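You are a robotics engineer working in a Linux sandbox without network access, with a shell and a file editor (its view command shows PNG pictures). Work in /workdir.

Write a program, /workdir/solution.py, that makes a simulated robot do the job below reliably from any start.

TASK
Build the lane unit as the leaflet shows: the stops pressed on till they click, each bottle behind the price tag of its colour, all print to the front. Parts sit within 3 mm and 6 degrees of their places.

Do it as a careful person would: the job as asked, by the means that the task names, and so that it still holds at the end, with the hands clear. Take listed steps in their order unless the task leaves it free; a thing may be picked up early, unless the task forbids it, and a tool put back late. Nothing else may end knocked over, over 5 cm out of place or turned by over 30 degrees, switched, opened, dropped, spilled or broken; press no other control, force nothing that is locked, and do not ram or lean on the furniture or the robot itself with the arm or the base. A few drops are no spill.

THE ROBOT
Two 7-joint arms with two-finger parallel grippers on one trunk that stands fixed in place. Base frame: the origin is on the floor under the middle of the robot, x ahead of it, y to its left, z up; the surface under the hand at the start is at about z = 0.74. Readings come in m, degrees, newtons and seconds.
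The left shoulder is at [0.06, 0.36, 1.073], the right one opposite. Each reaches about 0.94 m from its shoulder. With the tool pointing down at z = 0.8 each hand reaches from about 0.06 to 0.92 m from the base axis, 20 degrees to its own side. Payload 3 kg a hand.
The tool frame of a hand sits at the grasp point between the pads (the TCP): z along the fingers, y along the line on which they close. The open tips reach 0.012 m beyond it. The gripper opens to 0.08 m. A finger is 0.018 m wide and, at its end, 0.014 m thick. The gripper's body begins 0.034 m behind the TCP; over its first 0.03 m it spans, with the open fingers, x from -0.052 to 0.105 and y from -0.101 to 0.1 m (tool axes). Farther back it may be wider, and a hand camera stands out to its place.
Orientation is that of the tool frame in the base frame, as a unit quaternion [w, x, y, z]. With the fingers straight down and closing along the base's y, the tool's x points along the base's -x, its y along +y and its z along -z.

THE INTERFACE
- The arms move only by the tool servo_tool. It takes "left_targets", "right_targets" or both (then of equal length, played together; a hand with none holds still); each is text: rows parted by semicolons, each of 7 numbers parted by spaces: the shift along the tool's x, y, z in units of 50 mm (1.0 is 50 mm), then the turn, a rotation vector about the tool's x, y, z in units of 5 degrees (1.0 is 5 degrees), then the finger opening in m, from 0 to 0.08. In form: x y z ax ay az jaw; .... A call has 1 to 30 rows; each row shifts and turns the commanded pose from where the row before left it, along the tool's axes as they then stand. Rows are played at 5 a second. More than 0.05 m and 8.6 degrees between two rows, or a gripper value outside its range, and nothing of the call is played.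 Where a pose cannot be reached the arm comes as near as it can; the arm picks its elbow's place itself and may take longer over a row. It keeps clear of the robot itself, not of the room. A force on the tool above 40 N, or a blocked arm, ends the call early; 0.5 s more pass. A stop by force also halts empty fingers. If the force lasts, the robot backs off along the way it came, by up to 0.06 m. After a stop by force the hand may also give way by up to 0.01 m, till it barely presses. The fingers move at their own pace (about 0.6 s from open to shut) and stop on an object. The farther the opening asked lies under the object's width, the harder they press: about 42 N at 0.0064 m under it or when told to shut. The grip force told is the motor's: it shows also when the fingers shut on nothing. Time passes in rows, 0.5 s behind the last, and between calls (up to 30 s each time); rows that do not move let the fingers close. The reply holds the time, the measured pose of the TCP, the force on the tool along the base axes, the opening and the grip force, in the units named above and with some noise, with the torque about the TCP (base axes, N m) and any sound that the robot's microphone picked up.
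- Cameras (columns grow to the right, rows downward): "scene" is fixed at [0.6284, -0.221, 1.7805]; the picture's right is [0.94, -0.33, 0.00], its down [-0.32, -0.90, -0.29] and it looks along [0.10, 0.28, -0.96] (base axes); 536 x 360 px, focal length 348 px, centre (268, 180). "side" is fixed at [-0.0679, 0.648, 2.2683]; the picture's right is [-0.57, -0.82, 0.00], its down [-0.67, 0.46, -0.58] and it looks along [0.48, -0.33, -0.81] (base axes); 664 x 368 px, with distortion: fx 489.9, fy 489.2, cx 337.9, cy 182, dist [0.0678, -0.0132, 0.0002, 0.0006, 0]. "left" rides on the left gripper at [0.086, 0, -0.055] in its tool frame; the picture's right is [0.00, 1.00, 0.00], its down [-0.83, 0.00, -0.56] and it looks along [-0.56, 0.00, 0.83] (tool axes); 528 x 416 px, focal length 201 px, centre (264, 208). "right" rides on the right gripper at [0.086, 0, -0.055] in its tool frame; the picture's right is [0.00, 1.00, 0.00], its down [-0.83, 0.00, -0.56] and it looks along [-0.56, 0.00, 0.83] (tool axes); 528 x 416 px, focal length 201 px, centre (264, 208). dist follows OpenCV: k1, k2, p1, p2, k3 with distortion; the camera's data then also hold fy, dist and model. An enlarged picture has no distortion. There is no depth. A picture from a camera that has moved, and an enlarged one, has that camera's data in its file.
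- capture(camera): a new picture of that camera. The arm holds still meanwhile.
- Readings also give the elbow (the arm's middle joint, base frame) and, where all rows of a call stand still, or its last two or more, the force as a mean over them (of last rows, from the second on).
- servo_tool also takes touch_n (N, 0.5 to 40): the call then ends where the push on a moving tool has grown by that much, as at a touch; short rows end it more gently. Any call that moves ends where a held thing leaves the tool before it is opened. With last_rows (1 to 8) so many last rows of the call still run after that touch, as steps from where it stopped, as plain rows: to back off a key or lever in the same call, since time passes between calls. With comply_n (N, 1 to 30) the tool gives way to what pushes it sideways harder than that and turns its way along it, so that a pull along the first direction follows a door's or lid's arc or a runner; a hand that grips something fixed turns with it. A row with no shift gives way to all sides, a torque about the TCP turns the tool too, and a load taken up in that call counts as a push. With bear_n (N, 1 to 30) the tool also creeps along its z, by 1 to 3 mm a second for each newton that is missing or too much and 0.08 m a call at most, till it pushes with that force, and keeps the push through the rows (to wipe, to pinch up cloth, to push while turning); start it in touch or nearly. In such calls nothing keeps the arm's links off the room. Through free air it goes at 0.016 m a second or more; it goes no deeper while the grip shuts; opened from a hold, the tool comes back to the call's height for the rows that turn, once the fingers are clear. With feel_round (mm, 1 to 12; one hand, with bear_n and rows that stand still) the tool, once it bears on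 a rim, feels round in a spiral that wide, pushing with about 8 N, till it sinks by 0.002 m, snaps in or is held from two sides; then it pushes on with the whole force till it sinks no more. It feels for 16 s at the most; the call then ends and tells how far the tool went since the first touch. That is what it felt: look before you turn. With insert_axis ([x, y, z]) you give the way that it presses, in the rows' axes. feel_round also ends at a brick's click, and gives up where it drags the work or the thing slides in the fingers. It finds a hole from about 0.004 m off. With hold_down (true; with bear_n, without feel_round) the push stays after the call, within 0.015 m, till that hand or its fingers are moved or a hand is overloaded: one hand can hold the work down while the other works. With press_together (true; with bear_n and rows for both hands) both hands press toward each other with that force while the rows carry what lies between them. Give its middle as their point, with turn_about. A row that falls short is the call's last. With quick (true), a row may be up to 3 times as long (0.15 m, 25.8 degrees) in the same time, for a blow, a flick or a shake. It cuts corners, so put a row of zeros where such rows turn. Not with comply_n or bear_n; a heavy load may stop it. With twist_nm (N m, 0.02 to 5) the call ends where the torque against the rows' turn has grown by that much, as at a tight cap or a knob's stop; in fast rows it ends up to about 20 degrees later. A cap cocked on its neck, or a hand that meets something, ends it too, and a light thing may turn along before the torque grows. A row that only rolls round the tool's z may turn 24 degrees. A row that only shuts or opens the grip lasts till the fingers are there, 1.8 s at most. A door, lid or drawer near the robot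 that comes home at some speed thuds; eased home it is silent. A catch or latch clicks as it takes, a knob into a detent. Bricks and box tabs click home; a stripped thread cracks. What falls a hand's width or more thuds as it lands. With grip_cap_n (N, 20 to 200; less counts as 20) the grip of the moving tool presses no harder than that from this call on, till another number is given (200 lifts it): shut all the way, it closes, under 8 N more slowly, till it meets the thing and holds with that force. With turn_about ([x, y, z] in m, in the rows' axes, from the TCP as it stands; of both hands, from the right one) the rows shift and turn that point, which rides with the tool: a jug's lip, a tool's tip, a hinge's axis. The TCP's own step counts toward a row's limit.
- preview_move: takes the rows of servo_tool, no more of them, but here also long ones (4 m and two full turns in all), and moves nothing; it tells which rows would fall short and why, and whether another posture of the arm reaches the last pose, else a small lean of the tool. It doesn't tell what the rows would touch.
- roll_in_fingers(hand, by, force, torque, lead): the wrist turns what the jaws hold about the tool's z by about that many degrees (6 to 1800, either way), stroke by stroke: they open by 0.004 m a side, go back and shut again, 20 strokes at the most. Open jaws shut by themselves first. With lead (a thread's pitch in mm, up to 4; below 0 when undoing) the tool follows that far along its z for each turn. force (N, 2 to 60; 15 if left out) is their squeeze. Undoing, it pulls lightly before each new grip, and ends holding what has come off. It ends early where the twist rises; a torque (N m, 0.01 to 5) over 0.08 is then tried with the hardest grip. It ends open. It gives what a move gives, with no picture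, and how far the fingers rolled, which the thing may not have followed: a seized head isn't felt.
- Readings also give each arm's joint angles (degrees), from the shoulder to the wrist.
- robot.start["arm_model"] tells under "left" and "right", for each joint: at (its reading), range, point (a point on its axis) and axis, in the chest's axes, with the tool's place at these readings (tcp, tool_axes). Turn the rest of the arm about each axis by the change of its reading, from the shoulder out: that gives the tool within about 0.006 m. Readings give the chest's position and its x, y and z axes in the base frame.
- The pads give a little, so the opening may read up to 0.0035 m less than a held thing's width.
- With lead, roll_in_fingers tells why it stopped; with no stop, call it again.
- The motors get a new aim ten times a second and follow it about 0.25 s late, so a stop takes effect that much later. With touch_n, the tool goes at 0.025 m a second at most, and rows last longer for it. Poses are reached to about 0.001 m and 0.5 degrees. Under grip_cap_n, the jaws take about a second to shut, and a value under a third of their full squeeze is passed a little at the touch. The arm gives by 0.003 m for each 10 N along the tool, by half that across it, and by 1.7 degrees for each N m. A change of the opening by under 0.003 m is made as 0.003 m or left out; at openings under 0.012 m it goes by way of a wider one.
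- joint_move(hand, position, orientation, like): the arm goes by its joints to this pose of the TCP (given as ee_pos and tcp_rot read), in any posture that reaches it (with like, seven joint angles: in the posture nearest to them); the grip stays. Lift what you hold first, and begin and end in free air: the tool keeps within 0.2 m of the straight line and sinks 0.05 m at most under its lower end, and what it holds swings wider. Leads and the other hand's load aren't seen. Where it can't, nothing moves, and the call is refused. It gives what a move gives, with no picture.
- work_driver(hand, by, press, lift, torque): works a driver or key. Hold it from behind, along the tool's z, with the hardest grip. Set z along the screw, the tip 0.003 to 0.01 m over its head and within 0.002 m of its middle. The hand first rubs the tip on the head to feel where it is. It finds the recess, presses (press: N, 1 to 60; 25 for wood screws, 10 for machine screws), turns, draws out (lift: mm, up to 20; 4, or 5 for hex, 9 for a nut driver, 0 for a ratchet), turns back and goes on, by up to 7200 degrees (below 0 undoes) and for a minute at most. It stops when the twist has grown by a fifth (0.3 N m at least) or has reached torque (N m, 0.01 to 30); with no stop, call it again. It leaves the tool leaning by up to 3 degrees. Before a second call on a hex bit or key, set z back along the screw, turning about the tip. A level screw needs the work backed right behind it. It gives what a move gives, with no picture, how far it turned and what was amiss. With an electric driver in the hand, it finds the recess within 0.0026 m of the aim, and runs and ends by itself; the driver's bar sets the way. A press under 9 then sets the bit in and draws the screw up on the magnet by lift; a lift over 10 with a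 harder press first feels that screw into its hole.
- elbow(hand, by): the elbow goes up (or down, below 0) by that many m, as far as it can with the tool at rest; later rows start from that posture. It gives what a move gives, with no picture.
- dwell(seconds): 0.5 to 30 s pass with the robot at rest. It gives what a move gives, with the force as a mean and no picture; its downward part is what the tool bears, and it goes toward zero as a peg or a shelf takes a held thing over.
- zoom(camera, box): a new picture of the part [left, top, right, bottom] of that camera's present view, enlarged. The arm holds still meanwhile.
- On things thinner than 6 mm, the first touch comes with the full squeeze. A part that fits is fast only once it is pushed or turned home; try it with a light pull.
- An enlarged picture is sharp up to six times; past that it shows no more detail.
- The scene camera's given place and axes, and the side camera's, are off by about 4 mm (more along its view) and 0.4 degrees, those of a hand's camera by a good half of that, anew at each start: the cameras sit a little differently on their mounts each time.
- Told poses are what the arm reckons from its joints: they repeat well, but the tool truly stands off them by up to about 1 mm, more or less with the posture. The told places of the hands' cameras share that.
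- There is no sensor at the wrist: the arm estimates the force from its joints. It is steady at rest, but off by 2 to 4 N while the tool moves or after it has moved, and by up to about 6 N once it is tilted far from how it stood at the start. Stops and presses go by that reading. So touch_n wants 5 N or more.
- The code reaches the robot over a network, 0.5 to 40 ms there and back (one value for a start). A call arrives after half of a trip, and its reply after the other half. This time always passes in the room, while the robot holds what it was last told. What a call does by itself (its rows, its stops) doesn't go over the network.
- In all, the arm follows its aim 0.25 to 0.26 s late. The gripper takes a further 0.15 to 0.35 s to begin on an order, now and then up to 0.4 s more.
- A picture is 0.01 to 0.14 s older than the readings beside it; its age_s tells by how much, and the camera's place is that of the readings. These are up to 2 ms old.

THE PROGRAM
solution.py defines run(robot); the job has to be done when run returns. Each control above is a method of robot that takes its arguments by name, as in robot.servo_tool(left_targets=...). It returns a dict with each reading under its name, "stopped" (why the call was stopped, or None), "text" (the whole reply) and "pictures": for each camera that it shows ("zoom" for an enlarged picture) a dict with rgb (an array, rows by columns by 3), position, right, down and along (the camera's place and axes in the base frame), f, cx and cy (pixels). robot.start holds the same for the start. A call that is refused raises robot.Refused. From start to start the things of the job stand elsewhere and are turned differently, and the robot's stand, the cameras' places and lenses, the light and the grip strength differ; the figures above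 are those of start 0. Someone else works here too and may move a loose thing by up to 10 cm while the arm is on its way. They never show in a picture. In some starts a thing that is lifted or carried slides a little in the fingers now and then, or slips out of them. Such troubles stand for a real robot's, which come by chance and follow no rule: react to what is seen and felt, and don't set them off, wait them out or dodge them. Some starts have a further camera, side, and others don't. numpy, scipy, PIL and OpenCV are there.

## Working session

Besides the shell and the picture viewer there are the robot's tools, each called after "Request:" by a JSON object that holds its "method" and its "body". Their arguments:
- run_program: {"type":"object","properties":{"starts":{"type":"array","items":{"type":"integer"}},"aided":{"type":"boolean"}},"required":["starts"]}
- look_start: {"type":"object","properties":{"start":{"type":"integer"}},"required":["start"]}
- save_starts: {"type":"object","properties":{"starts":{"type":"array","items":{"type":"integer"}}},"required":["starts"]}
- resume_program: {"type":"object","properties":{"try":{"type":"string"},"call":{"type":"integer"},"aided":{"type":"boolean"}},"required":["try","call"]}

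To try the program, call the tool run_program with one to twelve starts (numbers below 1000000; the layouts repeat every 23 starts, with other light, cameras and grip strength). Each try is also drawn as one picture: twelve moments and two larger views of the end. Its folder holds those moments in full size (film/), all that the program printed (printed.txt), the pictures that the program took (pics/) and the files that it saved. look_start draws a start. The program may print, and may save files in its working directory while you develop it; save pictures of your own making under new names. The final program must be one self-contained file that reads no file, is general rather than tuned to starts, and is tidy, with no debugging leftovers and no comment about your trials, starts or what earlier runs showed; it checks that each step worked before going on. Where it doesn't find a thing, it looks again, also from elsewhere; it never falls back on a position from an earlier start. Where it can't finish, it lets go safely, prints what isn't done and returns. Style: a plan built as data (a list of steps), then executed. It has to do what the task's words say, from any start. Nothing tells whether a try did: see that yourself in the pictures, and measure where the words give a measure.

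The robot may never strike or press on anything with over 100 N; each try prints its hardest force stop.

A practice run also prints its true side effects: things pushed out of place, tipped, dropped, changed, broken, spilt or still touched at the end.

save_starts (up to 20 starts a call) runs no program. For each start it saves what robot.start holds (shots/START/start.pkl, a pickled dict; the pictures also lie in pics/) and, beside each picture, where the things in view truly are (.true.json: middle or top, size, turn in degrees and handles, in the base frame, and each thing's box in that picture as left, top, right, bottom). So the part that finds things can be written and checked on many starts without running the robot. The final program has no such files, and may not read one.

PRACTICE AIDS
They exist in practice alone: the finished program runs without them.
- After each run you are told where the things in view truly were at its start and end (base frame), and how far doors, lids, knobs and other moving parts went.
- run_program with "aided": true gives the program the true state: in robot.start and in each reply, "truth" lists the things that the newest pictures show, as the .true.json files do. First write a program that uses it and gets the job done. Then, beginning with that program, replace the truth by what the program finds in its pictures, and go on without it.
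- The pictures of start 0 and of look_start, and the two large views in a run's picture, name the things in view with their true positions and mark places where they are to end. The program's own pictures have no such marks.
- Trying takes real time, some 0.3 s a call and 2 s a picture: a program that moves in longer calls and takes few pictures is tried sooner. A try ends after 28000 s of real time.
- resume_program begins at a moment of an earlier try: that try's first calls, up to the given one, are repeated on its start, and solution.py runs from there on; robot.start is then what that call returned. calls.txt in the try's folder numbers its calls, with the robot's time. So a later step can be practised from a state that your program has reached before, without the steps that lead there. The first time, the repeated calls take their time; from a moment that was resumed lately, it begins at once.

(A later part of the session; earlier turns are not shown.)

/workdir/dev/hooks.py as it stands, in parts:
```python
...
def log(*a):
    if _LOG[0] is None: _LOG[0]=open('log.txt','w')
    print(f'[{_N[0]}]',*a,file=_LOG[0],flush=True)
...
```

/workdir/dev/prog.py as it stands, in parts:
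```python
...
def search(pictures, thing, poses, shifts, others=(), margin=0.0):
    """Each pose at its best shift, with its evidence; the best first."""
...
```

Request:
{"method": "resume_program", "body": {"try": "018_start11", "call": 493}}

```text
start 11: the program ran to its end; ended at 761 s after 131 calls; force stops 0; side effects: none; picture: runs/020_start11/film.png
truly, at the start (base frame, m): lane divider middle [0.665, 0.388, 0.77], turned -90.0 degrees; lane divider middle [0.665, 0.343, 0.77], turned -90.0 degrees; lane divider middle [0.665, 0.297, 0.77], turned -90.0 degrees; lane divider middle [0.665, 0.252, 0.77], turned -90.0 degrees; front fence middle [0.802, 0.33, 0.764], turned -90.0 degrees; back board middle [0.868, 0.33, 0.821], turned -90.0 degrees; price tag middle [0.745, -0.31, 0.763], turned -90.0 degrees; small shampoo bottle middle [0.812, -0.234, 0.791], turned -53.0 degrees; price tag middle [0.745, -0.16, 0.763], turned -90.0 degrees; small conditioner bottle middle [0.834, -0.31, 0.791], turned -171.0 degrees; price tag middle [0.745, -0.235, 0.763], turned -90.0 degrees; small conditioner bottle middle [0.859, -0.12, 0.791], turned -98.0 degrees; lane stop middle [0.693, -0.174, 0.77], turned -71.0 degrees; lane stop middle [0.681, -0.294, 0.77], turned -97.0 degrees; lane stop middle [0.607, -0.219, 0.755], turned -172.0 degrees; lane unit base middle [0.765, 0.05, 0.755], turned -90.0 degrees
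truly, at the end (base frame, m): lane divider middle [0.779, 0.131, 0.778], turned -90.0 degrees; lane divider middle [0.778, 0.075, 0.778], turned -90.0 degrees; lane divider middle [0.778, 0.02, 0.778], turned -90.0 degrees; lane divider middle [0.778, -0.036, 0.778], turned -90.0 degrees; front fence middle [0.724, 0.048, 0.772], turned -90.0 degrees; back board middle [0.832, 0.047, 0.829], turned -90.0 degrees; price tag middle [0.698, 0.104, 0.771], turned -90.0 degrees; small shampoo bottle middle [0.745, 0.103, 0.805], turned -91.0 degrees; price tag middle [0.698, 0.048, 0.771], turned -90.0 degrees; small conditioner bottle middle [0.745, 0.047, 0.805], turned -90.0 degrees; price tag middle [0.698, -0.008, 0.771], turned -90.0 degrees; small conditioner bottle middle [0.745, -0.008, 0.805], turned -91.0 degrees; lane stop middle [0.773, -0.008, 0.784], turned -90.0 degrees; lane stop middle [0.773, 0.048, 0.784], turned -91.0 degrees; lane stop middle [0.774, 0.104, 0.784], turned -90.0 degrees; lane unit base middle [0.765, 0.048, 0.755], turned -90.0 degrees
c 0.00 tilt 0.01 held foot 67.1 lean 0.4 z 14.1 | 12.0 c -0.50 foot 67.1 lean 0.2 z 14.0
c 0.50 tilt 0.03 held foot 66.9 lean 0.9 z 13.8 | 12.0 c 0.50 foot 67.8 lean 2.0 z 14.0
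c 1.30 tilt 0.21 held foot 66.5 lean 1.0 z 13.8 | 12.0 c 1.80 foot 67.4 lean 2.5 z 13.9
c -0.80 tilt 0.01 held foot 67.3 lean 0.0 z 13.8 | 12.0 c -0.80 foot 67.5 lean -1.7 z 13.9
c -1.90 tilt -0.09 held foot 67.1 lean -0.3 z 13.9 | 12.0 c -1.90 foot 67.4 lean -2.0 z 13.9
c 0.40 tilt 0.16 held foot 67.1 lean 0.6 z 14.0 | 12.0 c 0.40 foot 67.9 lean 2.0 z 13.9
c 1.20 tilt 0.15 held foot 66.8 lean 0.9 z 14.0 | 12.0 c 2.10 foot 67.8 lean 0.2 z 13.8
c -0.10 tilt -0.17 held foot 66.7 lean 0.5 z 13.9 | 6.0 c -0.10 foot 67.5 lean 0.3 z 13.8 | 12.0 c -0.10 foot 67.5 lean 0.3 z 13.9
c 0.40 tilt -0.17 held foot 67.6 lean 0.3 z 13.9 | 6.0 c 1.10 foot 67.2 lean 0.5 z 13.9 | 12.0 c 1.10 foot 67.5 lean 2.4 z 13.9
c 1.30 tilt 0.09 held foot 67.2 lean 1.0 z 13.8 | 6.0 c 2.30 foot 67.3 lean 1.0 z 13.9 | 12.0 c 2.30 foot 67.3 lean 2.9 z 13.9
c -1.00 tilt 0.01 held foot 67.0 lean 0.0 z 14.0 | 6.0 c -1.00 foot 67.4 lean 0.2 z 13.9 | 12.0 c -1.00 foot 67.3 lean 0.2 z 13.9
Not done: back board.
```

```bash
cd /workdir && awk '/===== orange bottle/{p=1} p' runs/018_start19/log.txt | grep -E "in_hand|felt|TROUBLE|ROUTE|register|feel_round" | cut -c1-200 | head -24; echo; W=200 dev/lg 018_start16 332 362 | grep -E "in_hand|felt|TROUBLE|ROUTE|register|feel_round"; grep -E "ROUTE fence" runs/018_start17/log.txt runs/018_start19/log.txt runs/018_start13/log.txt runs/018_start18/log.txt runs/018_start11/log.txt| cut -c1-200
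```

```text
[439] ROUTE bottle/orange right 8 (0 0 90) w38 lean35 r677 q-13 -> lean35 r622 q42 final 0s
[451]   felt False part on base (118.8 -239.5 45.0)(0.3 0.1 22.0) from (119.0 -239.1 0.3)(0.0 -0.0 21.8)
[454]   felt False part on base (-21.8 -53.5 84.1)(0.3 -0.2 0.3) from (-20.0 -57.0 108.1)(-0.2 -0.1 -0.3)
[457] register True sup 0.55 e 0.51 len 9.6 (761.6 99.7 739.8)(0.0 0.1 1.0) ['(-0.18 -0.91 -0.30 0.08 -0.03 0.30)'] TRUTH d(-0.4 -0.3 -0.2) yaw -89.0 tilt 0
[457] in_hand bottle/orange sup 0.87 e 0.85 len 13.5 slid (-0.4 0.1 -1.1)(-0.4 -0.2 -1.4) on base (-21.5 -54.0 84.9)(-0.3 -0.4 1.7) 
[459]   felt False part on base (-20.4 -57.0 81.1)(-0.2 0.1 -0.2) from (-20.0 -58.6 85.4)(-0.2 0.2 -0.2)
[468]   felt False part on base (-21.2 -56.2 53.3)(0.1 0.2 0.4) from (-21.7 -56.4 77.1)(0.0 0.1 -0.1)
[469]     r t=617.2 5 {'bear_n': 8, 'feel_round': 3} (742.8 43.0 860.0) F (0.6 0.9 -0.1) op 36.7 right hand out of reach, approached as far as the arm can: row 5 (row 5: joint 1, 2 at its end (1 is at
[470]   felt False part on base (-21.7 -57.5 22.5)(0.0 0.1 -0.3) from (-20.7 -56.1 31.4)(0.1 0.2 0.4)
[471]   felt False part on base (-22.0 -58.4 84.5)(0.0 0.2 -0.3) from (-21.7 -57.5 22.5)(0.0 0.1 -0.3)
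[474] register True sup 0.57 e 0.54 len 9.6 (761.8 99.9 739.8)(0.0 0.1 1.0) ['(-0.14 -0.72 -0.12 0.04 -0.05 0.30)'] TRUTH d(-0.2 -0.1 -0.2) yaw -89.0 tilt 0
[474] in_hand bottle/orange sup 0.88 e 0.87 len 13.5 slid (-0.1 0.0 0.1)(-0.3 -0.1 -0.1) on base (-22.1 -58.2 84.3)(0.2 -0.0 0.2) 
[476]   felt False part on base (-20.4 -57.3 81.1)(0.1 -0.1 -0.1) from (-21.5 -57.1 84.3)(0.1 -0.1 -0.2)
[485]   felt False part on base (-19.7 -60.4 57.7)(0.1 0.1 -0.2) from (-20.1 -58.9 77.2)(0.1 0.1 -0.2)
[486]     r t=646.1 5 {'bear_n': 8, 'feel_round': 3} (744.0 39.1 860.1) F (0.2 0.3 0.5) op 36.7 right hand out of reach, approached as far as the arm can: row 5 (row 5: joint 1, 2 at its end (1 is at 
[487]   felt False part on base (-21.2 -62.1 26.8)(0.0 0.3 -0.6) from (-19.6 -60.2 31.5)(0.1 0.1 -0.2)
[488]   felt False part on base (-20.4 -61.8 83.9)(0.0 0.3 -0.6) from (-21.2 -62.1 26.8)(0.0 0.3 -0.6)
[491] register True sup 0.55 e 0.53 len 9.5 (762.0 99.9 739.7)(0.0 0.1 1.0) ['(-0.17 -0.60 -0.07 0.05 -0.05 0.29)'] TRUTH d(0.0 -0.1 -0.3) yaw -89.0 tilt 0
[491] in_hand bottle/orange sup 0.87 e 0.85 len 13.5 slid (-0.1 0.0 0.1)(-0.1 0.1 -0.1) on base (-20.8 -61.5 83.7)(0.1 0.5 -0.5) 
[493]   felt False part on base (-20.5 -58.7 80.5)(0.1 0.0 -0.4) from (-20.5 -58.9 83.8)(-0.0 0.0 -0.6)
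[496] register True sup 0.56 e 0.52 len 9.6 (761.9 99.9 739.8)(0.0 0.1 1.0) ['(-0.16 -0.64 -0.31 0.07 -0.04 0.28)'] TRUTH d(-0.1 -0.1 -0.2) yaw -89.0 tilt 0
[496] in_hand bottle/orange sup 0.87 e 0.85 len 13.5 slid (0.0 -0.0 -0.0)(0.1 -0.1 0.1) on base (-20.4 -58.6 80.2)(0.0 -0.1 -0.6) 
[498]   felt False part on base (-22.2 -57.2 76.8)(-0.0 -0.1 0.4) from (-20.2 -58.7 80.2)(0.0 -0.1 -0.1)
[501] register True sup 0.56 e 0.53 len 9.6 (761.8 99.8 739.8)(0.0 0.1 1.0) ['(-0.06 -0.74 -0.22 0.07 -0.07 0.30)'] TRUTH d(-0.2 -0.2 -0.2) yaw -89.0 tilt 0

[332] ROUTE divider/white right 8 (-0 0 43) w4 - -> lean10 r675 q26 final 0s
[337]   felt False part on base (12.3 -84.6 40.7)(0.3 0.1 0.0) from (13.6 -83.4 65.3)(0.1 0.0 -0.0)
[340] register True sup 0.66 e 0.68 len 14.4 (764.3 50.2 739.8)(-0.0 0.0 0.2) ['(-0.40 -0.91 0.04 0.11 -0.03 0.13)'] TRUTH d(-0.7 0.3 -0.2) yaw -90.0 tilt 0
[340] in_hand divider/white sup 0.75 e 0.81 len 5.6 slid (-4.6 -0.1 1.2)(1.0 -0.1 0.0) on base (17.8 -84.3 38.8)(-0.8 0.0 -0.1) 
[342]   felt False part on base (13.4 -82.8 33.3)(-0.1 0.0 -0.1) from (13.2 -84.5 39.2)(-0.2 -0.1 0.2)
[345] register True sup 0.67 e 0.69 len 13.8 (764.2 50.3 739.7)(-0.0 0.0 0.2) ['(-0.35 -0.93 0.02 0.09 0.00 0.13)'] TRUTH d(-0.8 0.3 -0.3) yaw -90.0 tilt 0
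[345] in_hand divider/white sup 0.80 e 0.89 len 5.4 slid (-0.1 0.1 0.1)(0.1 0.2 -0.1) on base (13.6 -83.2 33.1)(-0.3 0.3 -0.0) 
[347]   felt False part on base (12.9 -84.8 33.6)(0.0 -0.1 -0.1) from (12.8 -84.0 35.8)(0.0 -0.1 -0.1)
[354]   felt True part on base (13.2 -84.2 23.2)(0.1 0.3 -0.4) from (13.0 -84.1 32.0)(-0.2 0.2 -0.0)
[355]     r t=493.7 5 {'bear_n': 8, 'feel_round': 3} (774.2 -34.0 799.2) F (1.7 -0.7 3.2) op 3.5 the right tool went since the first touch: [0.001, -0.0005, -0.0066] | stopped in row 5 (right hand): i
[356]   felt True part on base (13.0 -84.5 15.9)(0.2 1.9 -0.7) from (12.7 -84.4 15.8)(-0.0 2.4 -0.6)
[359] register True sup 0.66 e 0.66 len 12.6 (763.9 50.1 739.7)(-0.0 0.0 0.1) ['(0.00 -1.01 -0.10 0.12 -0.06 0.13)'] TRUTH d(-1.1 0.1 -0.3) yaw -90.0 tilt 0
[359] in_hand divider/white sup 0.92 e 0.98 len 3.6 slid (-0.0 0.0 0.0)(-0.2 0.6 -0.0) on base (12.8 -84.2 15.9)(0.2 2.5 -0.4) 
[360]   felt False part on base (13.4 -83.9 41.7)(0.2 1.8 -0.1) from (12.8 -84.2 15.9)(0.2 2.5 -0.4)
runs/018_start17/log.txt:[360] ROUTE fence/pale blue left 60 (0 -79 31) w4 lean50 r702 q-70 -> lean50 r673 q-52 via 3s
runs/018_start17/log.txt:[377] ROUTE fence/pale blue left 66 (0 -79 31) w4 - -> lean50 r673 q-52 via 2s
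runs/018_start17/log.txt:[382] ROUTE fence/pale blue left 10 (0 0 34) w4 lean0 r531 q-67 -> lean0 r629 q-69 final 1s
runs/018_start19/log.txt:[381] ROUTE fence/pale blue left 62 (0 -79 31) w4 lean50 r703 q-70 -> lean50 r673 q-52 via 2s
runs/018_start19/log.txt:[396] ROUTE fence/pale blue left 65 (0 -79 31) w4 - -> lean50 r673 q-52 via 2s
runs/018_start19/log.txt:[401] ROUTE fence/pale blue left 10 (0 0 34) w4 lean0 r529 q-67 -> lean0 r628 q-67 final 1s
runs/018_start13/log.txt:[409] ROUTE fence/pale blue left 60 (0 79 31) w4 lean50 r698 q71 -> lean50 r439 q91 via 2s
runs/018_start13/log.txt:[439] ROUTE fence/pale blue left 10 (0 0 34) w4 lean0 r551 q-43 -> lean0 r649 q-65 final 1s
runs/018_start18/log.txt:[332] ROUTE fence/pale blue left 62 (0 -79 31) w4 lean50 r703 q-70 -> lean50 r673 q-52 via 2s
runs/018_start18/log.txt:[350] ROUTE fence/pale blue left 10 (0 0 34) w4 lean0 r530 q-67 -> lean0 r630 q-69 final 1s
runs/018_start11/log.txt:[320] ROUTE fence/pale blue left 63 (0 79 31) w4 lean50 r702 q71 -> lean50 r439 q91 via 3s
runs/018_start11/log.txt:[327] ROUTE fence/pale blue left 65 (0 79 31) w4 lean55 r706 q70 -> lean55 r439 q86 via 3s
runs/018_start11/log.txt:[342] ROUTE fence/pale blue left 10 (0 0 34) w4 lean0 r545 q-43 -> lean0 r651 q-65 final 1s
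```

```bash
cd /workdir && W=170 dev/lg 018_start16 361 400 | grep -E "in_hand|felt|TROUBLE|ROUTE|feel_round|out of reach" | cut -c1-150; grep -c "out of reach" runs/018*/log.txt; python3 - <<'E'
import re,glob,collections
for pre in ('015','018'):
    tot=collections.Counter(); bl=collections.Counter()
    for f in glob.glob(f'/workdir/runs/{pre}_start*/log.txt'):
        kind=None; first=False
        for l in open(f):
            m=re.search(r'ROUTE (\w+)/.* final',l)
            if m: kind=m[1]; first=True
            m=re.search(r'felt True part on base \(\S+ \S+ (\S+)\).* from \(\S+ \S+ (\S+)\)',l)
            if m and first and kind not in('board',):
                first=False; tot[kind]+=1; bl[kind]+=float(m[1])>19
    print(pre,{k:f'{bl[k]}/{tot[k]}' for k in tot})
E
```

```text
[363] in_hand divider/white sup 0.79 e 0.85 len 5.7 slid (0.3 0.0 -0.2)(-0.2 -0.1 -0.1) on base (13.0 -83.7 41.9)(0.4 1.7 0.0) 
[365]   felt False part on base (13.4 -84.1 32.2)(-0.1 -0.1 -0.1) from (13.1 -84.2 43.7)(-0.1 -0.1 -0.1)
[366]   felt True part on base (13.5 -83.5 23.3)(-0.1 0.1 -0.1) from (13.4 -84.1 32.2)(-0.1 -0.1 -0.1)
[367]     r t=509.7 5 {'bear_n': 8, 'feel_round': 3} (773.7 -33.8 799.8) F (1.3 -0.7 3.3) op 3.5 the right tool went since the first touch: [0.0007, -
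[368]   felt True part on base (12.8 -83.8 16.6)(0.1 1.7 -0.6) from (12.5 -83.7 16.6)(-0.0 2.0 -0.6)
[371] in_hand divider/white sup 0.90 e 0.94 len 3.7 slid (-0.2 0.0 0.2)(0.2 0.7 0.0) on base (12.9 -84.3 16.3)(-0.3 2.4 -0.3) 
[372]   felt False part on base (13.7 -84.0 42.0)(-0.3 1.7 -0.0) from (12.9 -84.3 16.3)(-0.3 2.4 -0.3)
[375] in_hand divider/white sup 0.82 e 0.89 len 5.7 slid (0.2 -0.0 -0.2)(0.1 0.0 0.1) on base (13.4 -83.9 41.5)(-0.3 1.8 -0.0) 
[377]   felt False part on base (13.4 -83.1 32.2)(-0.1 -0.1 -0.2) from (12.8 -84.2 43.8)(-0.1 0.0 -0.2)
[379]   felt True part on base (13.1 -84.1 23.8)(0.0 0.0 -0.2) from (13.2 -84.0 33.5)(-0.1 -0.1 -0.2)
[380]     r t=525.7 5 {'bear_n': 8, 'feel_round': 3} (773.8 -34.2 799.8) F (2.4 -2.0 3.8) op 3.5 the right tool went since the first touch: [0.0013, 0
[381]   felt True part on base (12.7 -84.3 16.5)(0.1 2.0 -0.7) from (12.7 -84.3 16.5)(-0.3 2.3 -0.6)
[384] in_hand divider/white sup 0.89 e 0.95 len 3.7 slid (-0.0 0.1 0.2)(0.3 0.6 0.0) on base (12.8 -84.3 16.2)(-0.4 2.6 -0.4) 
[385]   felt False part on base (13.9 -83.5 41.9)(-0.3 1.9 -0.2) from (12.8 -84.3 16.2)(-0.4 2.6 -0.4)
[388] in_hand divider/white sup 0.83 e 0.90 len 5.8 slid (0.2 0.0 -0.2)(-0.3 -0.1 -0.1) on base (13.4 -83.4 41.8)(-0.1 1.8 0.0) 
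[390]   felt False part on base (12.9 -84.5 33.6)(-0.1 -0.1 -0.1) from (12.9 -84.4 44.0)(-0.1 -0.1 -0.1)
[397]   felt True part on base (13.1 -83.2 23.2)(-0.0 0.3 -0.1) from (12.9 -84.0 32.7)(-0.0 0.2 -0.1)
[398]     r t=544.8 5 {'bear_n': 8, 'feel_round': 3} (772.2 -34.5 806.1) F (0.8 -0.5 3.2) op 3.5 the right tool went since the first touch: [-0.0005, 
[399]   felt True part on base (12.8 -84.0 22.5)(0.3 0.4 -0.7) from (12.7 -84.0 22.9)(0.2 0.2 -1.1)
[400]   felt False part on base (12.7 -83.8 40.0)(0.3 0.2 -0.6) from (12.8 -84.0 22.5)(0.3 0.4 -0.7)
[400] TROUBLE the part does not go into its place
runs/018_start10/log.txt:0
runs/018_start11/log.txt:0
runs/018_start13/log.txt:0
runs/018_start15/log.txt:0
runs/018_start16/log.txt:0
runs/018_start17/log.txt:0
runs/018_start18/log.txt:0
runs/018_start19/log.txt:35
runs/018_start20/log.txt:0
runs/018_start7/log.txt:0
runs/018_start8/log.txt:0
runs/018_start9/log.txt:0
015 {'stop': '3/19', 'divider': '5/24', 'tag': '6/18', 'fence': '1/5', 'bottle': '0/15'}
018 {'stop': '4/35', 'divider': '4/37', 'tag': '5/28', 'fence': '2/7', 'bottle': '1/22'}
```

```bash
cd /workdir && wc -l src/* && cat src/a_geom.py src/b_parts.py
```

```text
  194 src/a_geom.py
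  200 src/b_parts.py
  274 src/c_vision.py
  235 src/d_scene.py
  173 src/e_arm.py
  313 src/f_plan.py
  363 src/g_cell.py
   74 src/h_steps.py
 1826 total
import heapq
from collections import Counter
from contextlib import suppress
from dataclasses import dataclass, field, replace
from functools import cached_property, lru_cache
from itertools import islice, product

import cv2
import numpy as np
from scipy.spatial.transform import Rotation

# Lengths are in mm and angles in degrees; poses are 4 x 4 matrices in the robot's base frame.
X, Y, Z = np.eye(3)


# ---------------------------------------------------------------- poses

def unit(v):
    return v / np.maximum(np.linalg.norm(v, axis=-1, keepdims=True), 1e-12)


def shift(*offset):
    T = np.eye(4)
    T[:3, 3] = np.ravel(offset)
    return T


def raised(pose, height):
    return shift(0, 0, height) @ pose


def turn(axis, degrees=1.0):
    T = np.eye(4)
    T[:3, :3] = Rotation.from_rotvec(np.asarray(axis, float) * degrees, degrees=True).as_matrix()
    return T


def turn_about(point, rotvec):
    return shift(point) @ turn(rotvec) @ shift(-np.asarray(point, float))


def inv(T):
    return np.linalg.inv(T)


def apply(T, points):
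    return np.asarray(points, float) @ T[:3, :3].T + T[:3, 3]


def rotvec(T):
    return Rotation.from_matrix(T[:3, :3]).as_rotvec(degrees=True)


def angle(A, B):
    return np.linalg.norm(rotvec(inv(A) @ B))


def distance(A, B):
    return np.linalg.norm(A[:3, 3] - B[:3, 3])


def between(A, B, part):
    return shift(part * (B[:3, 3] - A[:3, 3])) @ A @ turn(rotvec(inv(A) @ B), part)


def levelled(T):
    """The same pose turned the least way that makes one of its axes upright."""
    axis = T[:3, np.abs(T[2, :3]).argmax()]
    tilt = np.cross(axis * np.sign(axis[2]), Z)
    return turn_about(T[:3, 3], unit(tilt) * np.degrees(np.arcsin(np.linalg.norm(tilt)))) @ T


def distinct(poses, count):
    """The first few poses that differ clearly from one another."""
    kept = []
    for pose in poses:
        if all(angle(pose, other) > 25 or distance(pose, other) > 15 for other in kept):
            kept.append(pose)
        if len(kept) == count:
            break
    return kept


# ---------------------------------------------------------------- shapes

class Solid:
    """A convex outline drawn out along one axis, with its edges rounded."""

    def __init__(self, outline, low, high, axis=2, radius=0.0, smooth=False):
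        a, b, c = np.roll(np.eye(3), -axis - 1, axis=0)
        ring = np.array([u * a + v * b for u, v in outline])
        along = unit(np.roll(ring, -1, axis=0) - ring)
        sides = np.cross(along, c)
        if np.sum(sides * (ring - ring.mean(0))) < 0:
            sides = -sides
        self.corners = np.vstack([ring + low * c, ring + high * c])
        self.normals = np.vstack([sides, -c, c])
        self.offsets = (self.corners @ self.normals.T).max(0)
        self.edges, self.triangles = [], []
        for i, (p, q) in enumerate(zip(ring, np.roll(ring, -1, axis=0))):
            p0, q0, m0, p1, q1, m1 = (point + level * c for level in (low, high) for point in (p, q, ring.mean(0)))
            self.edges += [(p0, q0, sides[i], -c, radius), (p1, q1, sides[i], c, radius),
                           (p0, p1, sides[i], sides[i - 1], 0.0 if smooth else radius)]
            self.triangles += [(p0, q0, q1, sides[i]), (p0, q1, p1, sides[i]), (p0, q0, m0, -c), (p1, q1, m1, c)]


def box(x0, x1, y0, y1, z0, z1, radius=0.0):
    return Solid([(x0, y0), (x1, y0), (x1, y1), (x0, y1)], z0, z1, 2, radius)


class Shape:
    """Solids that move as one, with points spread along their free edges and along printed borders.

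    A border is given by its ends, the normal of its face and the direction in which the body's colour ends.
    """

    def __init__(self, solids, borders=(), spacing=3.0):
        self.solids = solids
        self.normals = np.vstack([s.normals for s in solids])
        self.offsets = np.concatenate([s.offsets for s in solids])
        self.first = np.cumsum([0] + [len(s.offsets) for s in solids[:-1]])
        self.corners = np.vstack([s.corners for s in solids])
        self.low, self.high = self.corners.min(0), self.corners.max(0)
        self.middle = (self.low + self.high) / 2
        self.extent = np.linalg.norm(self.high - self.middle)
        lines = [(*edge, k, False) for k, solid in enumerate(solids) for edge in solid.edges]
        rows = []
        for p, q, na, nb, radius, owner, printed in lines + [(*border, 0.0, 0, True) for border in borders]:
            length = np.linalg.norm(q - p)
            count = max(1, round(length / spacing))
            for t in (np.arange(count) + 0.5) / count:
                rows.append([*(p + t * (q - p)), *(q - p) / length, *na, *nb, radius, length / count, owner, printed])
        rows = np.array(rows)
        self.wire = rows[:, :3]
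        gaps = self.gaps(self.wire)
        gaps[np.arange(len(rows)), rows[:, 14].astype(int)] = np.inf
        rows = rows[(gaps.min(1) > 0.3) | (rows[:, 15] > 0)]
        self.points, self.tangents, self.face_a, self.face_b = np.split(rows[:, :12], 4, axis=1)
        self.radius, self.span = rows[:, 12], rows[:, 13]
        self.owner, self.printed = rows[:, 14].astype(int), rows[:, 15] > 0

    @cached_property
    def skin(self):
        """Points strewn over the surface, and their normals."""
        triangles, random = np.vstack([s.triangles for s in self.solids]), np.random.default_rng(0)
        areas = np.linalg.norm(np.cross(triangles[:, 1] - triangles[:, 0], triangles[:, 2] - triangles[:, 0]), axis=1)
        triangles = random.choice(triangles, 1500, p=areas / areas.sum())
        points = np.einsum("nk,nkd->nd", random.dirichlet([1, 1, 1], len(triangles)), triangles[:, :3])
        free = self.gaps(points + 0.5 * triangles[:, 3]).min(1) > 0
        return points[free], triangles[free, 3]

    def gaps(self, points):
        """How far each point lies outside each solid (below 0: inside)."""
        return np.maximum.reduceat(points @ self.normals.T - self.offsets, self.first, axis=1)

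    def hides(self, eye, points, grow=0.0):
        """Which solids the sight lines from the eye to the points pass through."""
        start = self.normals @ eye - self.offsets - grow
        rate = (points - eye) @ self.normals.T
        rate[np.abs(rate) < 1e-9] = 1e-9
        t = -start / rate
        enter = np.maximum.reduceat(np.where(rate < 0, t, 0.0), self.first, axis=1)
        leave = np.minimum.reduceat(np.where(rate > 0, t, 1.0), self.first, axis=1)
        return np.maximum(enter, 0.0) < np.minimum(leave, 1.0)

    def nearest(self, points, limit):
        """The least gap between the shape and any of the points, if it is under the limit."""
        points = points[np.all((points > self.low - limit) & (points < self.high + limit), axis=1)]
        return min(limit, self.gaps(points).min()) if len(points) else limit

    def contour(self, eye):
        """The visible silhouettes and borders: indices, points and outward normals."""
        a, b, radius = self.face_a, self.face_b, self.radius[:, None]
        core = self.points - radius * (a + b) / (1 + np.sum(a * b, axis=1, keepdims=True))
        sight = unit(core - eye)
        slant_a, slant_b = np.sum(a * sight, axis=1), np.sum(b * sight, axis=1)
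        index = np.flatnonzero(np.where(self.printed, slant_a < -0.25, slant_a * slant_b < 0))
        normals = unit(np.cross(self.tangents[index], sight[index]))
        normals *= np.sign(np.sum(normals * (a * ~self.printed[:, None] + b)[index], axis=1, keepdims=True))
        points = core[index] + radius[index] * normals
        hidden = self.hides(eye, points + 0.3 * a[index] * self.printed[index, None])
        hidden[np.arange(len(index)), self.owner[index]] = False
        free = ~hidden.any(axis=1)
        return index[free], points[free], normals[free]


def clearance(shape, pose, obstacles, limit=20.0):
    """The least gap between a shape and the obstacles, if it is under the limit."""
    for other, at in obstacles:
        T = inv(at) @ pose
        corners = apply(T, shape.corners)
        if np.all(corners.min(0) < other.high + limit) and np.all(corners.max(0) > other.low - limit):
            limit = shape.nearest(apply(inv(T), other.wire), other.nearest(apply(T, shape.wire), limit))
    return limit


# ---------------------------------------------------------------- the kit
# Each part has its origin in the middle of its foot; x points to its back, y to its left.

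TABLE = 740.0
FLOOR = 14.0                 # of the base, over the table
RACK_FLOOR = 6.0
LANES = {"left": 56.0, "middle": 0.0, "right": -56.0}
SLOTS = {"left": 84.0, "middle left": 28.0, "middle right": -28.0, "right": -84.0}


def pocket(x, y, depth, width, bottom, top, wall=3):
    x0, x1, y0, y1 = x - depth / 2, x + depth / 2, y - width / 2, y + width / 2
    return [box(*sides, bottom, top, 0.55) for sides in (
        (x0 - wall, x0, y0 - wall, y1 + wall), (x1, x1 + wall, y0 - wall, y1 + wall),
        (x0, x1, y0 - wall, y0), (x0, x1, y1, y1 + wall))]


def base_shape():
    solids = [box(-70, 70, -95, 95, 0, 1.1), box(-79, 79, -105, 105, 1.1, FLOOR, 1.0),
              *pocket(-41, 0, 5, 181, FLOOR, 24), *pocket(67.5, 0, 5, 181, FLOOR, 30)]
    for y in LANES.values():
        solids += [*pocket(-67, y, 8, 45, FLOOR, 22), box(5.6, 15.6, y - 5, y + 5, FLOOR, 22.5, 1.7)]
    for y, side in product(SLOTS.values(), (-4, 4)):
        solids.append(box(-35.5, 62, y + side - 1.5, y + side + 1.5, FLOOR, 24, 0.55))
    return Shape(solids, spacing=5)


def label_borders(front, low, high):
    """The borders of a label that runs along these points of a front face, from right to left."""
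    pieces = [(p, q, unit(np.cross(Z, q - p))) for p, q in zip(front, front[1:])]
    borders = [(p + z * Z, q + z * Z, face, inward) for p, q, face in pieces for z, inward in ((low, Z), (high, -Z))]
    for end, inner, face in (pieces[0], (pieces[-1][1], pieces[-1][0], pieces[-1][2])):
        borders.append((end + low * Z, end + high * Z, face, unit(inner - end)))
    return borders


def bottle_shape():
    turns = (np.arange(24) + 0.5) * np.pi / 12
    ring = np.stack([np.cos(turns), np.sin(turns)], axis=1)
    oval = ring / np.sum(np.abs(ring) ** 2.8, axis=1, keepdims=True) ** (1 / 2.8) * [13, 19]
    body, cap = Solid(oval, 0, 82, radius=2.5, smooth=True), Solid(0.99 * oval, 82, 102, radius=2.5, smooth=True)
    front = [np.array([-13 * (1 - abs(y / 19) ** 2.8) ** (1 / 2.8), y, 0]) for y in np.linspace(-15, 15, 7)]
    neck = [(p, q, side, Z) for p, q, side, _, _ in body.edges[1::3]]
    return Shape([body, cap], label_borders(front, 23.6, 73.8) + neck)


@dataclass
class Grip:
    axis: np.ndarray         # along which the jaws close
    width: float
    points: list             # the best first
    depth: float = 0.0       # how far beyond the TCP the points lie
    spare: bool = False      # only for a part that has fallen


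@dataclass(eq=False)
class Kind:
    shape: Shape
    contrast: tuple = (0, 0, 0)      # how it differs from its surroundings in lightness, red and blue
    grips: tuple = ()
    rests: tuple = ()        # turns from upright in which it may also come
    twins: tuple = ()        # axes of the half turns that leave its outline as it is
    rack: float = 0.0        # depth of the holder in which it comes
    rim: float = 0.0         # height of the walls that it passes on the way into its place
    play: tuple = (3, 0.15, 3, 0.3, 4, 0.3)      # how far it may be off between the pads, in the tool's axes
    label: tuple = (0, 0, 0)         # half width, bottom and top of the print on its front
    cap: float = np.inf      # the height above which it has another colour

    def plain(self, turned=np.eye(4)):
        """Which points of the skin, turned so, have the part's own colour."""
        (points, normals), (half, low, high) = self.shape.skin, self.label
        _, y, z = apply(turned, points).T
        return (z < self.cap) & ~((normals @ turned[0, :3] < -0.5) & (np.abs(y) < half) & (z > low) & (z < high))

    @cached_property
    def holder(self):
        x, y, _ = self.shape.high
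        floor = box(-x - 14, x + 14, -y - 22, y + 22, -RACK_FLOOR, 0)
        return Kind(Shape([floor, *pocket(0, 0, 2 * x + 1, 2 * y + 1, 0, self.rack, 4)], spacing=5))


BASE = Kind(base_shape(), (1, 0, 3))
LEAFLET = Kind(Shape([Solid([(0, 0), (0, 4), (268, 159), (268, 155)], -220, 220, axis=1)], spacing=8), (1, 0, 2))
STOP = Kind(Shape([box(-15, -11, -17, 17, 0, 60, 0.6), box(-11, 15, -15, 15, 0, 19, 1.0)]), (-1, 0, 0),
            (Grip(Y, 34, [(-13, 0, 54), (-13, 0, 57)]), Grip(Y, 30, [(6, 0, 13), (10, 0, 15)]),
             Grip(Y, 34, [(-13, 0, 44)], spare=True), Grip(X, 30, [(0, y, 11) for y in (0, 6, -6)], spare=True),
             Grip(X, 4, [(-13, 0, 50)], spare=True)),
            rests=(turn(Y, -90),), rim=8.5, play=(3, 0.3, 3, 1, 4, 3))
DIVIDER = Kind(Shape([Solid([(0, -48), (0, 48), (48, 48), (48, -14), (22, -48)], -2, 2, axis=1, radius=0.5)]),
               (1, 0, 2),
               (Grip(Y, 4, [(x, 0, z) for x in (0, 12, 24, 36) for z in (38, 43)] + [(-29, 0, 28), (-33, 0, 26)]),
                Grip(Y, 4, [(38, 0, 24), (-36, 0, 12), (0, 0, 10), (36, 0, 10)], spare=True),
                *(Grip(Z, 48, [(x, 0, 24) for x in (16, 36, -4)], depth, True) for depth in (7, 11.5))),
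               rack=10, rim=16)
TAG = Kind(Shape([box(-3.5, 3.5, -22, 22, 0, 34, 1.0)],
                 label_borders(np.outer([-19.6, 19.6], Y) - 3.5 * X, 10.4, 30.4)), (0, 0, 0),
           (Grip(X, 7, [(0, 0, 26), (0, 0, 29), (0, 0, 32)]), Grip(Y, 44, [(0, 0, 24), (0, 0, 28)]),
            Grip(X, 7, [(0, 0, 7), (0, 14, 17), (0, -14, 17)], spare=True), Grip(Z, 34, [(0, 0, 17)], 10, True),
            *(Grip(Y, 44, [(0, 0, 17)], depth, True) for depth in (10, 14))),
           twins=(X, Y, Z), rack=8, rim=8, play=(3, 0.2, 3, 0.5, 4, 1), label=(19, 10.5, 30))
FENCE = Kind(Shape([box(-2, 2, -90, 90, 0, 36, 0.5)]), (1, -2, 2),
             (Grip(X, 4, [(0, 0, 28), (0, 0, 31), (0, 0, 34), (0, -79, 31), (0, 79, 31)]),
              Grip(X, 4, [(0, y, z) for y in (40, -40, 78, -78) for z in (27, 10)], spare=True),
              *(Grip(Z, 36, [(0, y, 18) for y in (45, -45, 0, 75, -75)], depth, True) for depth in (7, 11.5))),
             twins=(X, Y, Z), rack=12, rim=10)
BOARD = Kind(Shape([box(-2, 2, -90, 90, 0, 150, 0.5)], spacing=5), (0, -1, 0),
             (Grip(X, 4, [(0, y, 136) for y in (0, 20, -20, 40, -40, 60, -60, 76, -76)]),
              Grip(X, 4, [(0, y, z) for y in (76, -76) for z in (100, 60, 14)] + [(0, 0, 14)], spare=True)),
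             twins=(X, Y, Z), rack=24, rim=16, label=(76, 126, 142))
BOTTLE = Kind(bottle_shape(), (0, 0, 0),
              tuple(Grip(axis, width, [(0, 0, z) for z in heights], depth, spare)
                    for axis, width in ((Y, 38), (X, 26))
                    for heights, depth, spare in (([90], 0, False), ([93], 7.5, False), ([93], 12.5, True),
                                                  ([70, 50], 4, True))),
              twins=(X, Y, Z), rim=60, play=(3, 0.5, 3, 2, 4, 6), label=(13, 25, 72), cap=82)

# Bounds on log lightness, log red/green and log blue/green, each against the table top.
COLOURS = {
    "table": ((-0.7, 0.6), (-0.1, 0.1), (-0.2, 0.07)),
    "slate": ((-1.0, 0.45), (-0.24, 0.02), (0.15, 0.8)),
    "black": ((-9.0, -0.5), (-0.4, 0.1), (0.02, 0.8)),
    "white": ((-0.2, 9.0), (-0.15, 0.08), (0.06, 0.35)),
    "pale blue": ((-0.7, 9.0), (-0.55, -0.15), (0.08, 0.7)),
    "teal": ((-9.0, 0.3), (-9.0, -0.45), (-0.15, 9.0)),
    "green": ((-9.0, 0.5), (-9.0, -0.28), (-9.0, -0.28)),
    "yellow": ((-3.0, 9.0), (-0.08, 0.38), (-9.0, -0.48)),
    "orange": ((-3.0, 9.0), (0.36, 9.0), (-9.0, -0.3)),
}


@dataclass(eq=False)
class Thing:
    kind: Kind
    colour: str
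    pose: np.ndarray = None      # None while it is not known where it is
    was: np.ndarray = None       # its last pose before it was lost
    seat: np.ndarray = None      # its pose on the base, once it is built in
    sunk: float = 0.0            # how much of its foot a rack hides
    faced: bool = False          # whether it is known which way round its print is

    @property
    def shape(self):
        return self.kind.shape

    @property
    def middle(self):
        return apply(self.pose, self.shape.middle)

    @property
    def corners(self):
        return apply(self.pose, self.shape.corners)

    @property
    def loose(self):
        return bool(self.kind.grips) and self.seat is None and not self.sunk

    @property
    def resting(self):
        """Whether it stands in its rack or lies flat on the table."""
        height = self.corners[:, 2].min() - TABLE
        return angle(self.pose, levelled(self.pose)) < 0.5 and min(abs(height), abs(height - RACK_FLOOR)) < 0.5

    def lose(self):
        self.was = self.was if self.pose is None else self.pose
        self.pose, self.seat, self.sunk, self.faced = None, None, 0.0, False


def bodies(things):
    return [(thing.shape, thing.pose) for thing in things]


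# ---------------------------------------------------------------- the hand, in the tool frame

@lru_cache(maxsize=None)
def hand_shape(opening):
    solids = [Solid([(-34, -18), (-34, 18), (-60, 22), (-60, -22)], -101, 101, axis=1),
              Solid([(-60, -22), (-60, 22), (-90, 32), (-110, 32), (-110, -32), (-90, -32)], -101, 101, axis=1),
              box(-52, -22, -22, 22, -86, -42), box(76, 108, -15, 15, -82, -47),
              Solid([(-100, 22), (-80, 22), (-62, 80), (-82, 90)], -10, 10, axis=1),
              Solid([(48 * np.cos(a), 48 * np.sin(a)) for a in np.arange(8) * np.pi / 4], -270, -110)]
    for side in (-1, 1):
        for outline, half in (([(0, 12), (14, 12), (15, -6), (0, -6)], 9),
                              ([(0, -6), (15, -6), (26, -24), (26, -34), (0, -34)], 10.5)):
            solids.append(Solid([(side * (opening / 2 + y), z) for y, z in outline], -half, half, axis=0))
    return Shape(solids, spacing=4)


def finger_lines(opening):
    """Points on the edges of pads and palm, with their directions and the side that is lighter."""
    lines = [(np.array([17, -40, -35.04]), np.array([17, 40, -35.04]), 0 * Z, 16)]
    for side, (start, end, light) in product((-1, 1), (
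            ((8.96, 9.49, -4), (8.96, 9.49, 8), Y), ((7.5, 3, 11.02), (7.5, 8.5, 11.02), Z),
            ((-8.75, 1.5, -5.23), (-8.75, 6.5, -5.23), -Z), ((-7, 8.02, -5.8), (7, 8.05, -5.8), Y))):
        mirror = np.array([1, side, 1])
        lines.append(((start + opening / 2 * Y) * mirror, (end + opening / 2 * Y) * mirror, light * mirror, 8))
    rows = [[*point, *unit(end - start), *light]
            for start, end, light, count in lines for point in np.linspace(start, end, count)]
    return np.split(np.array(rows), 3, axis=1)
```

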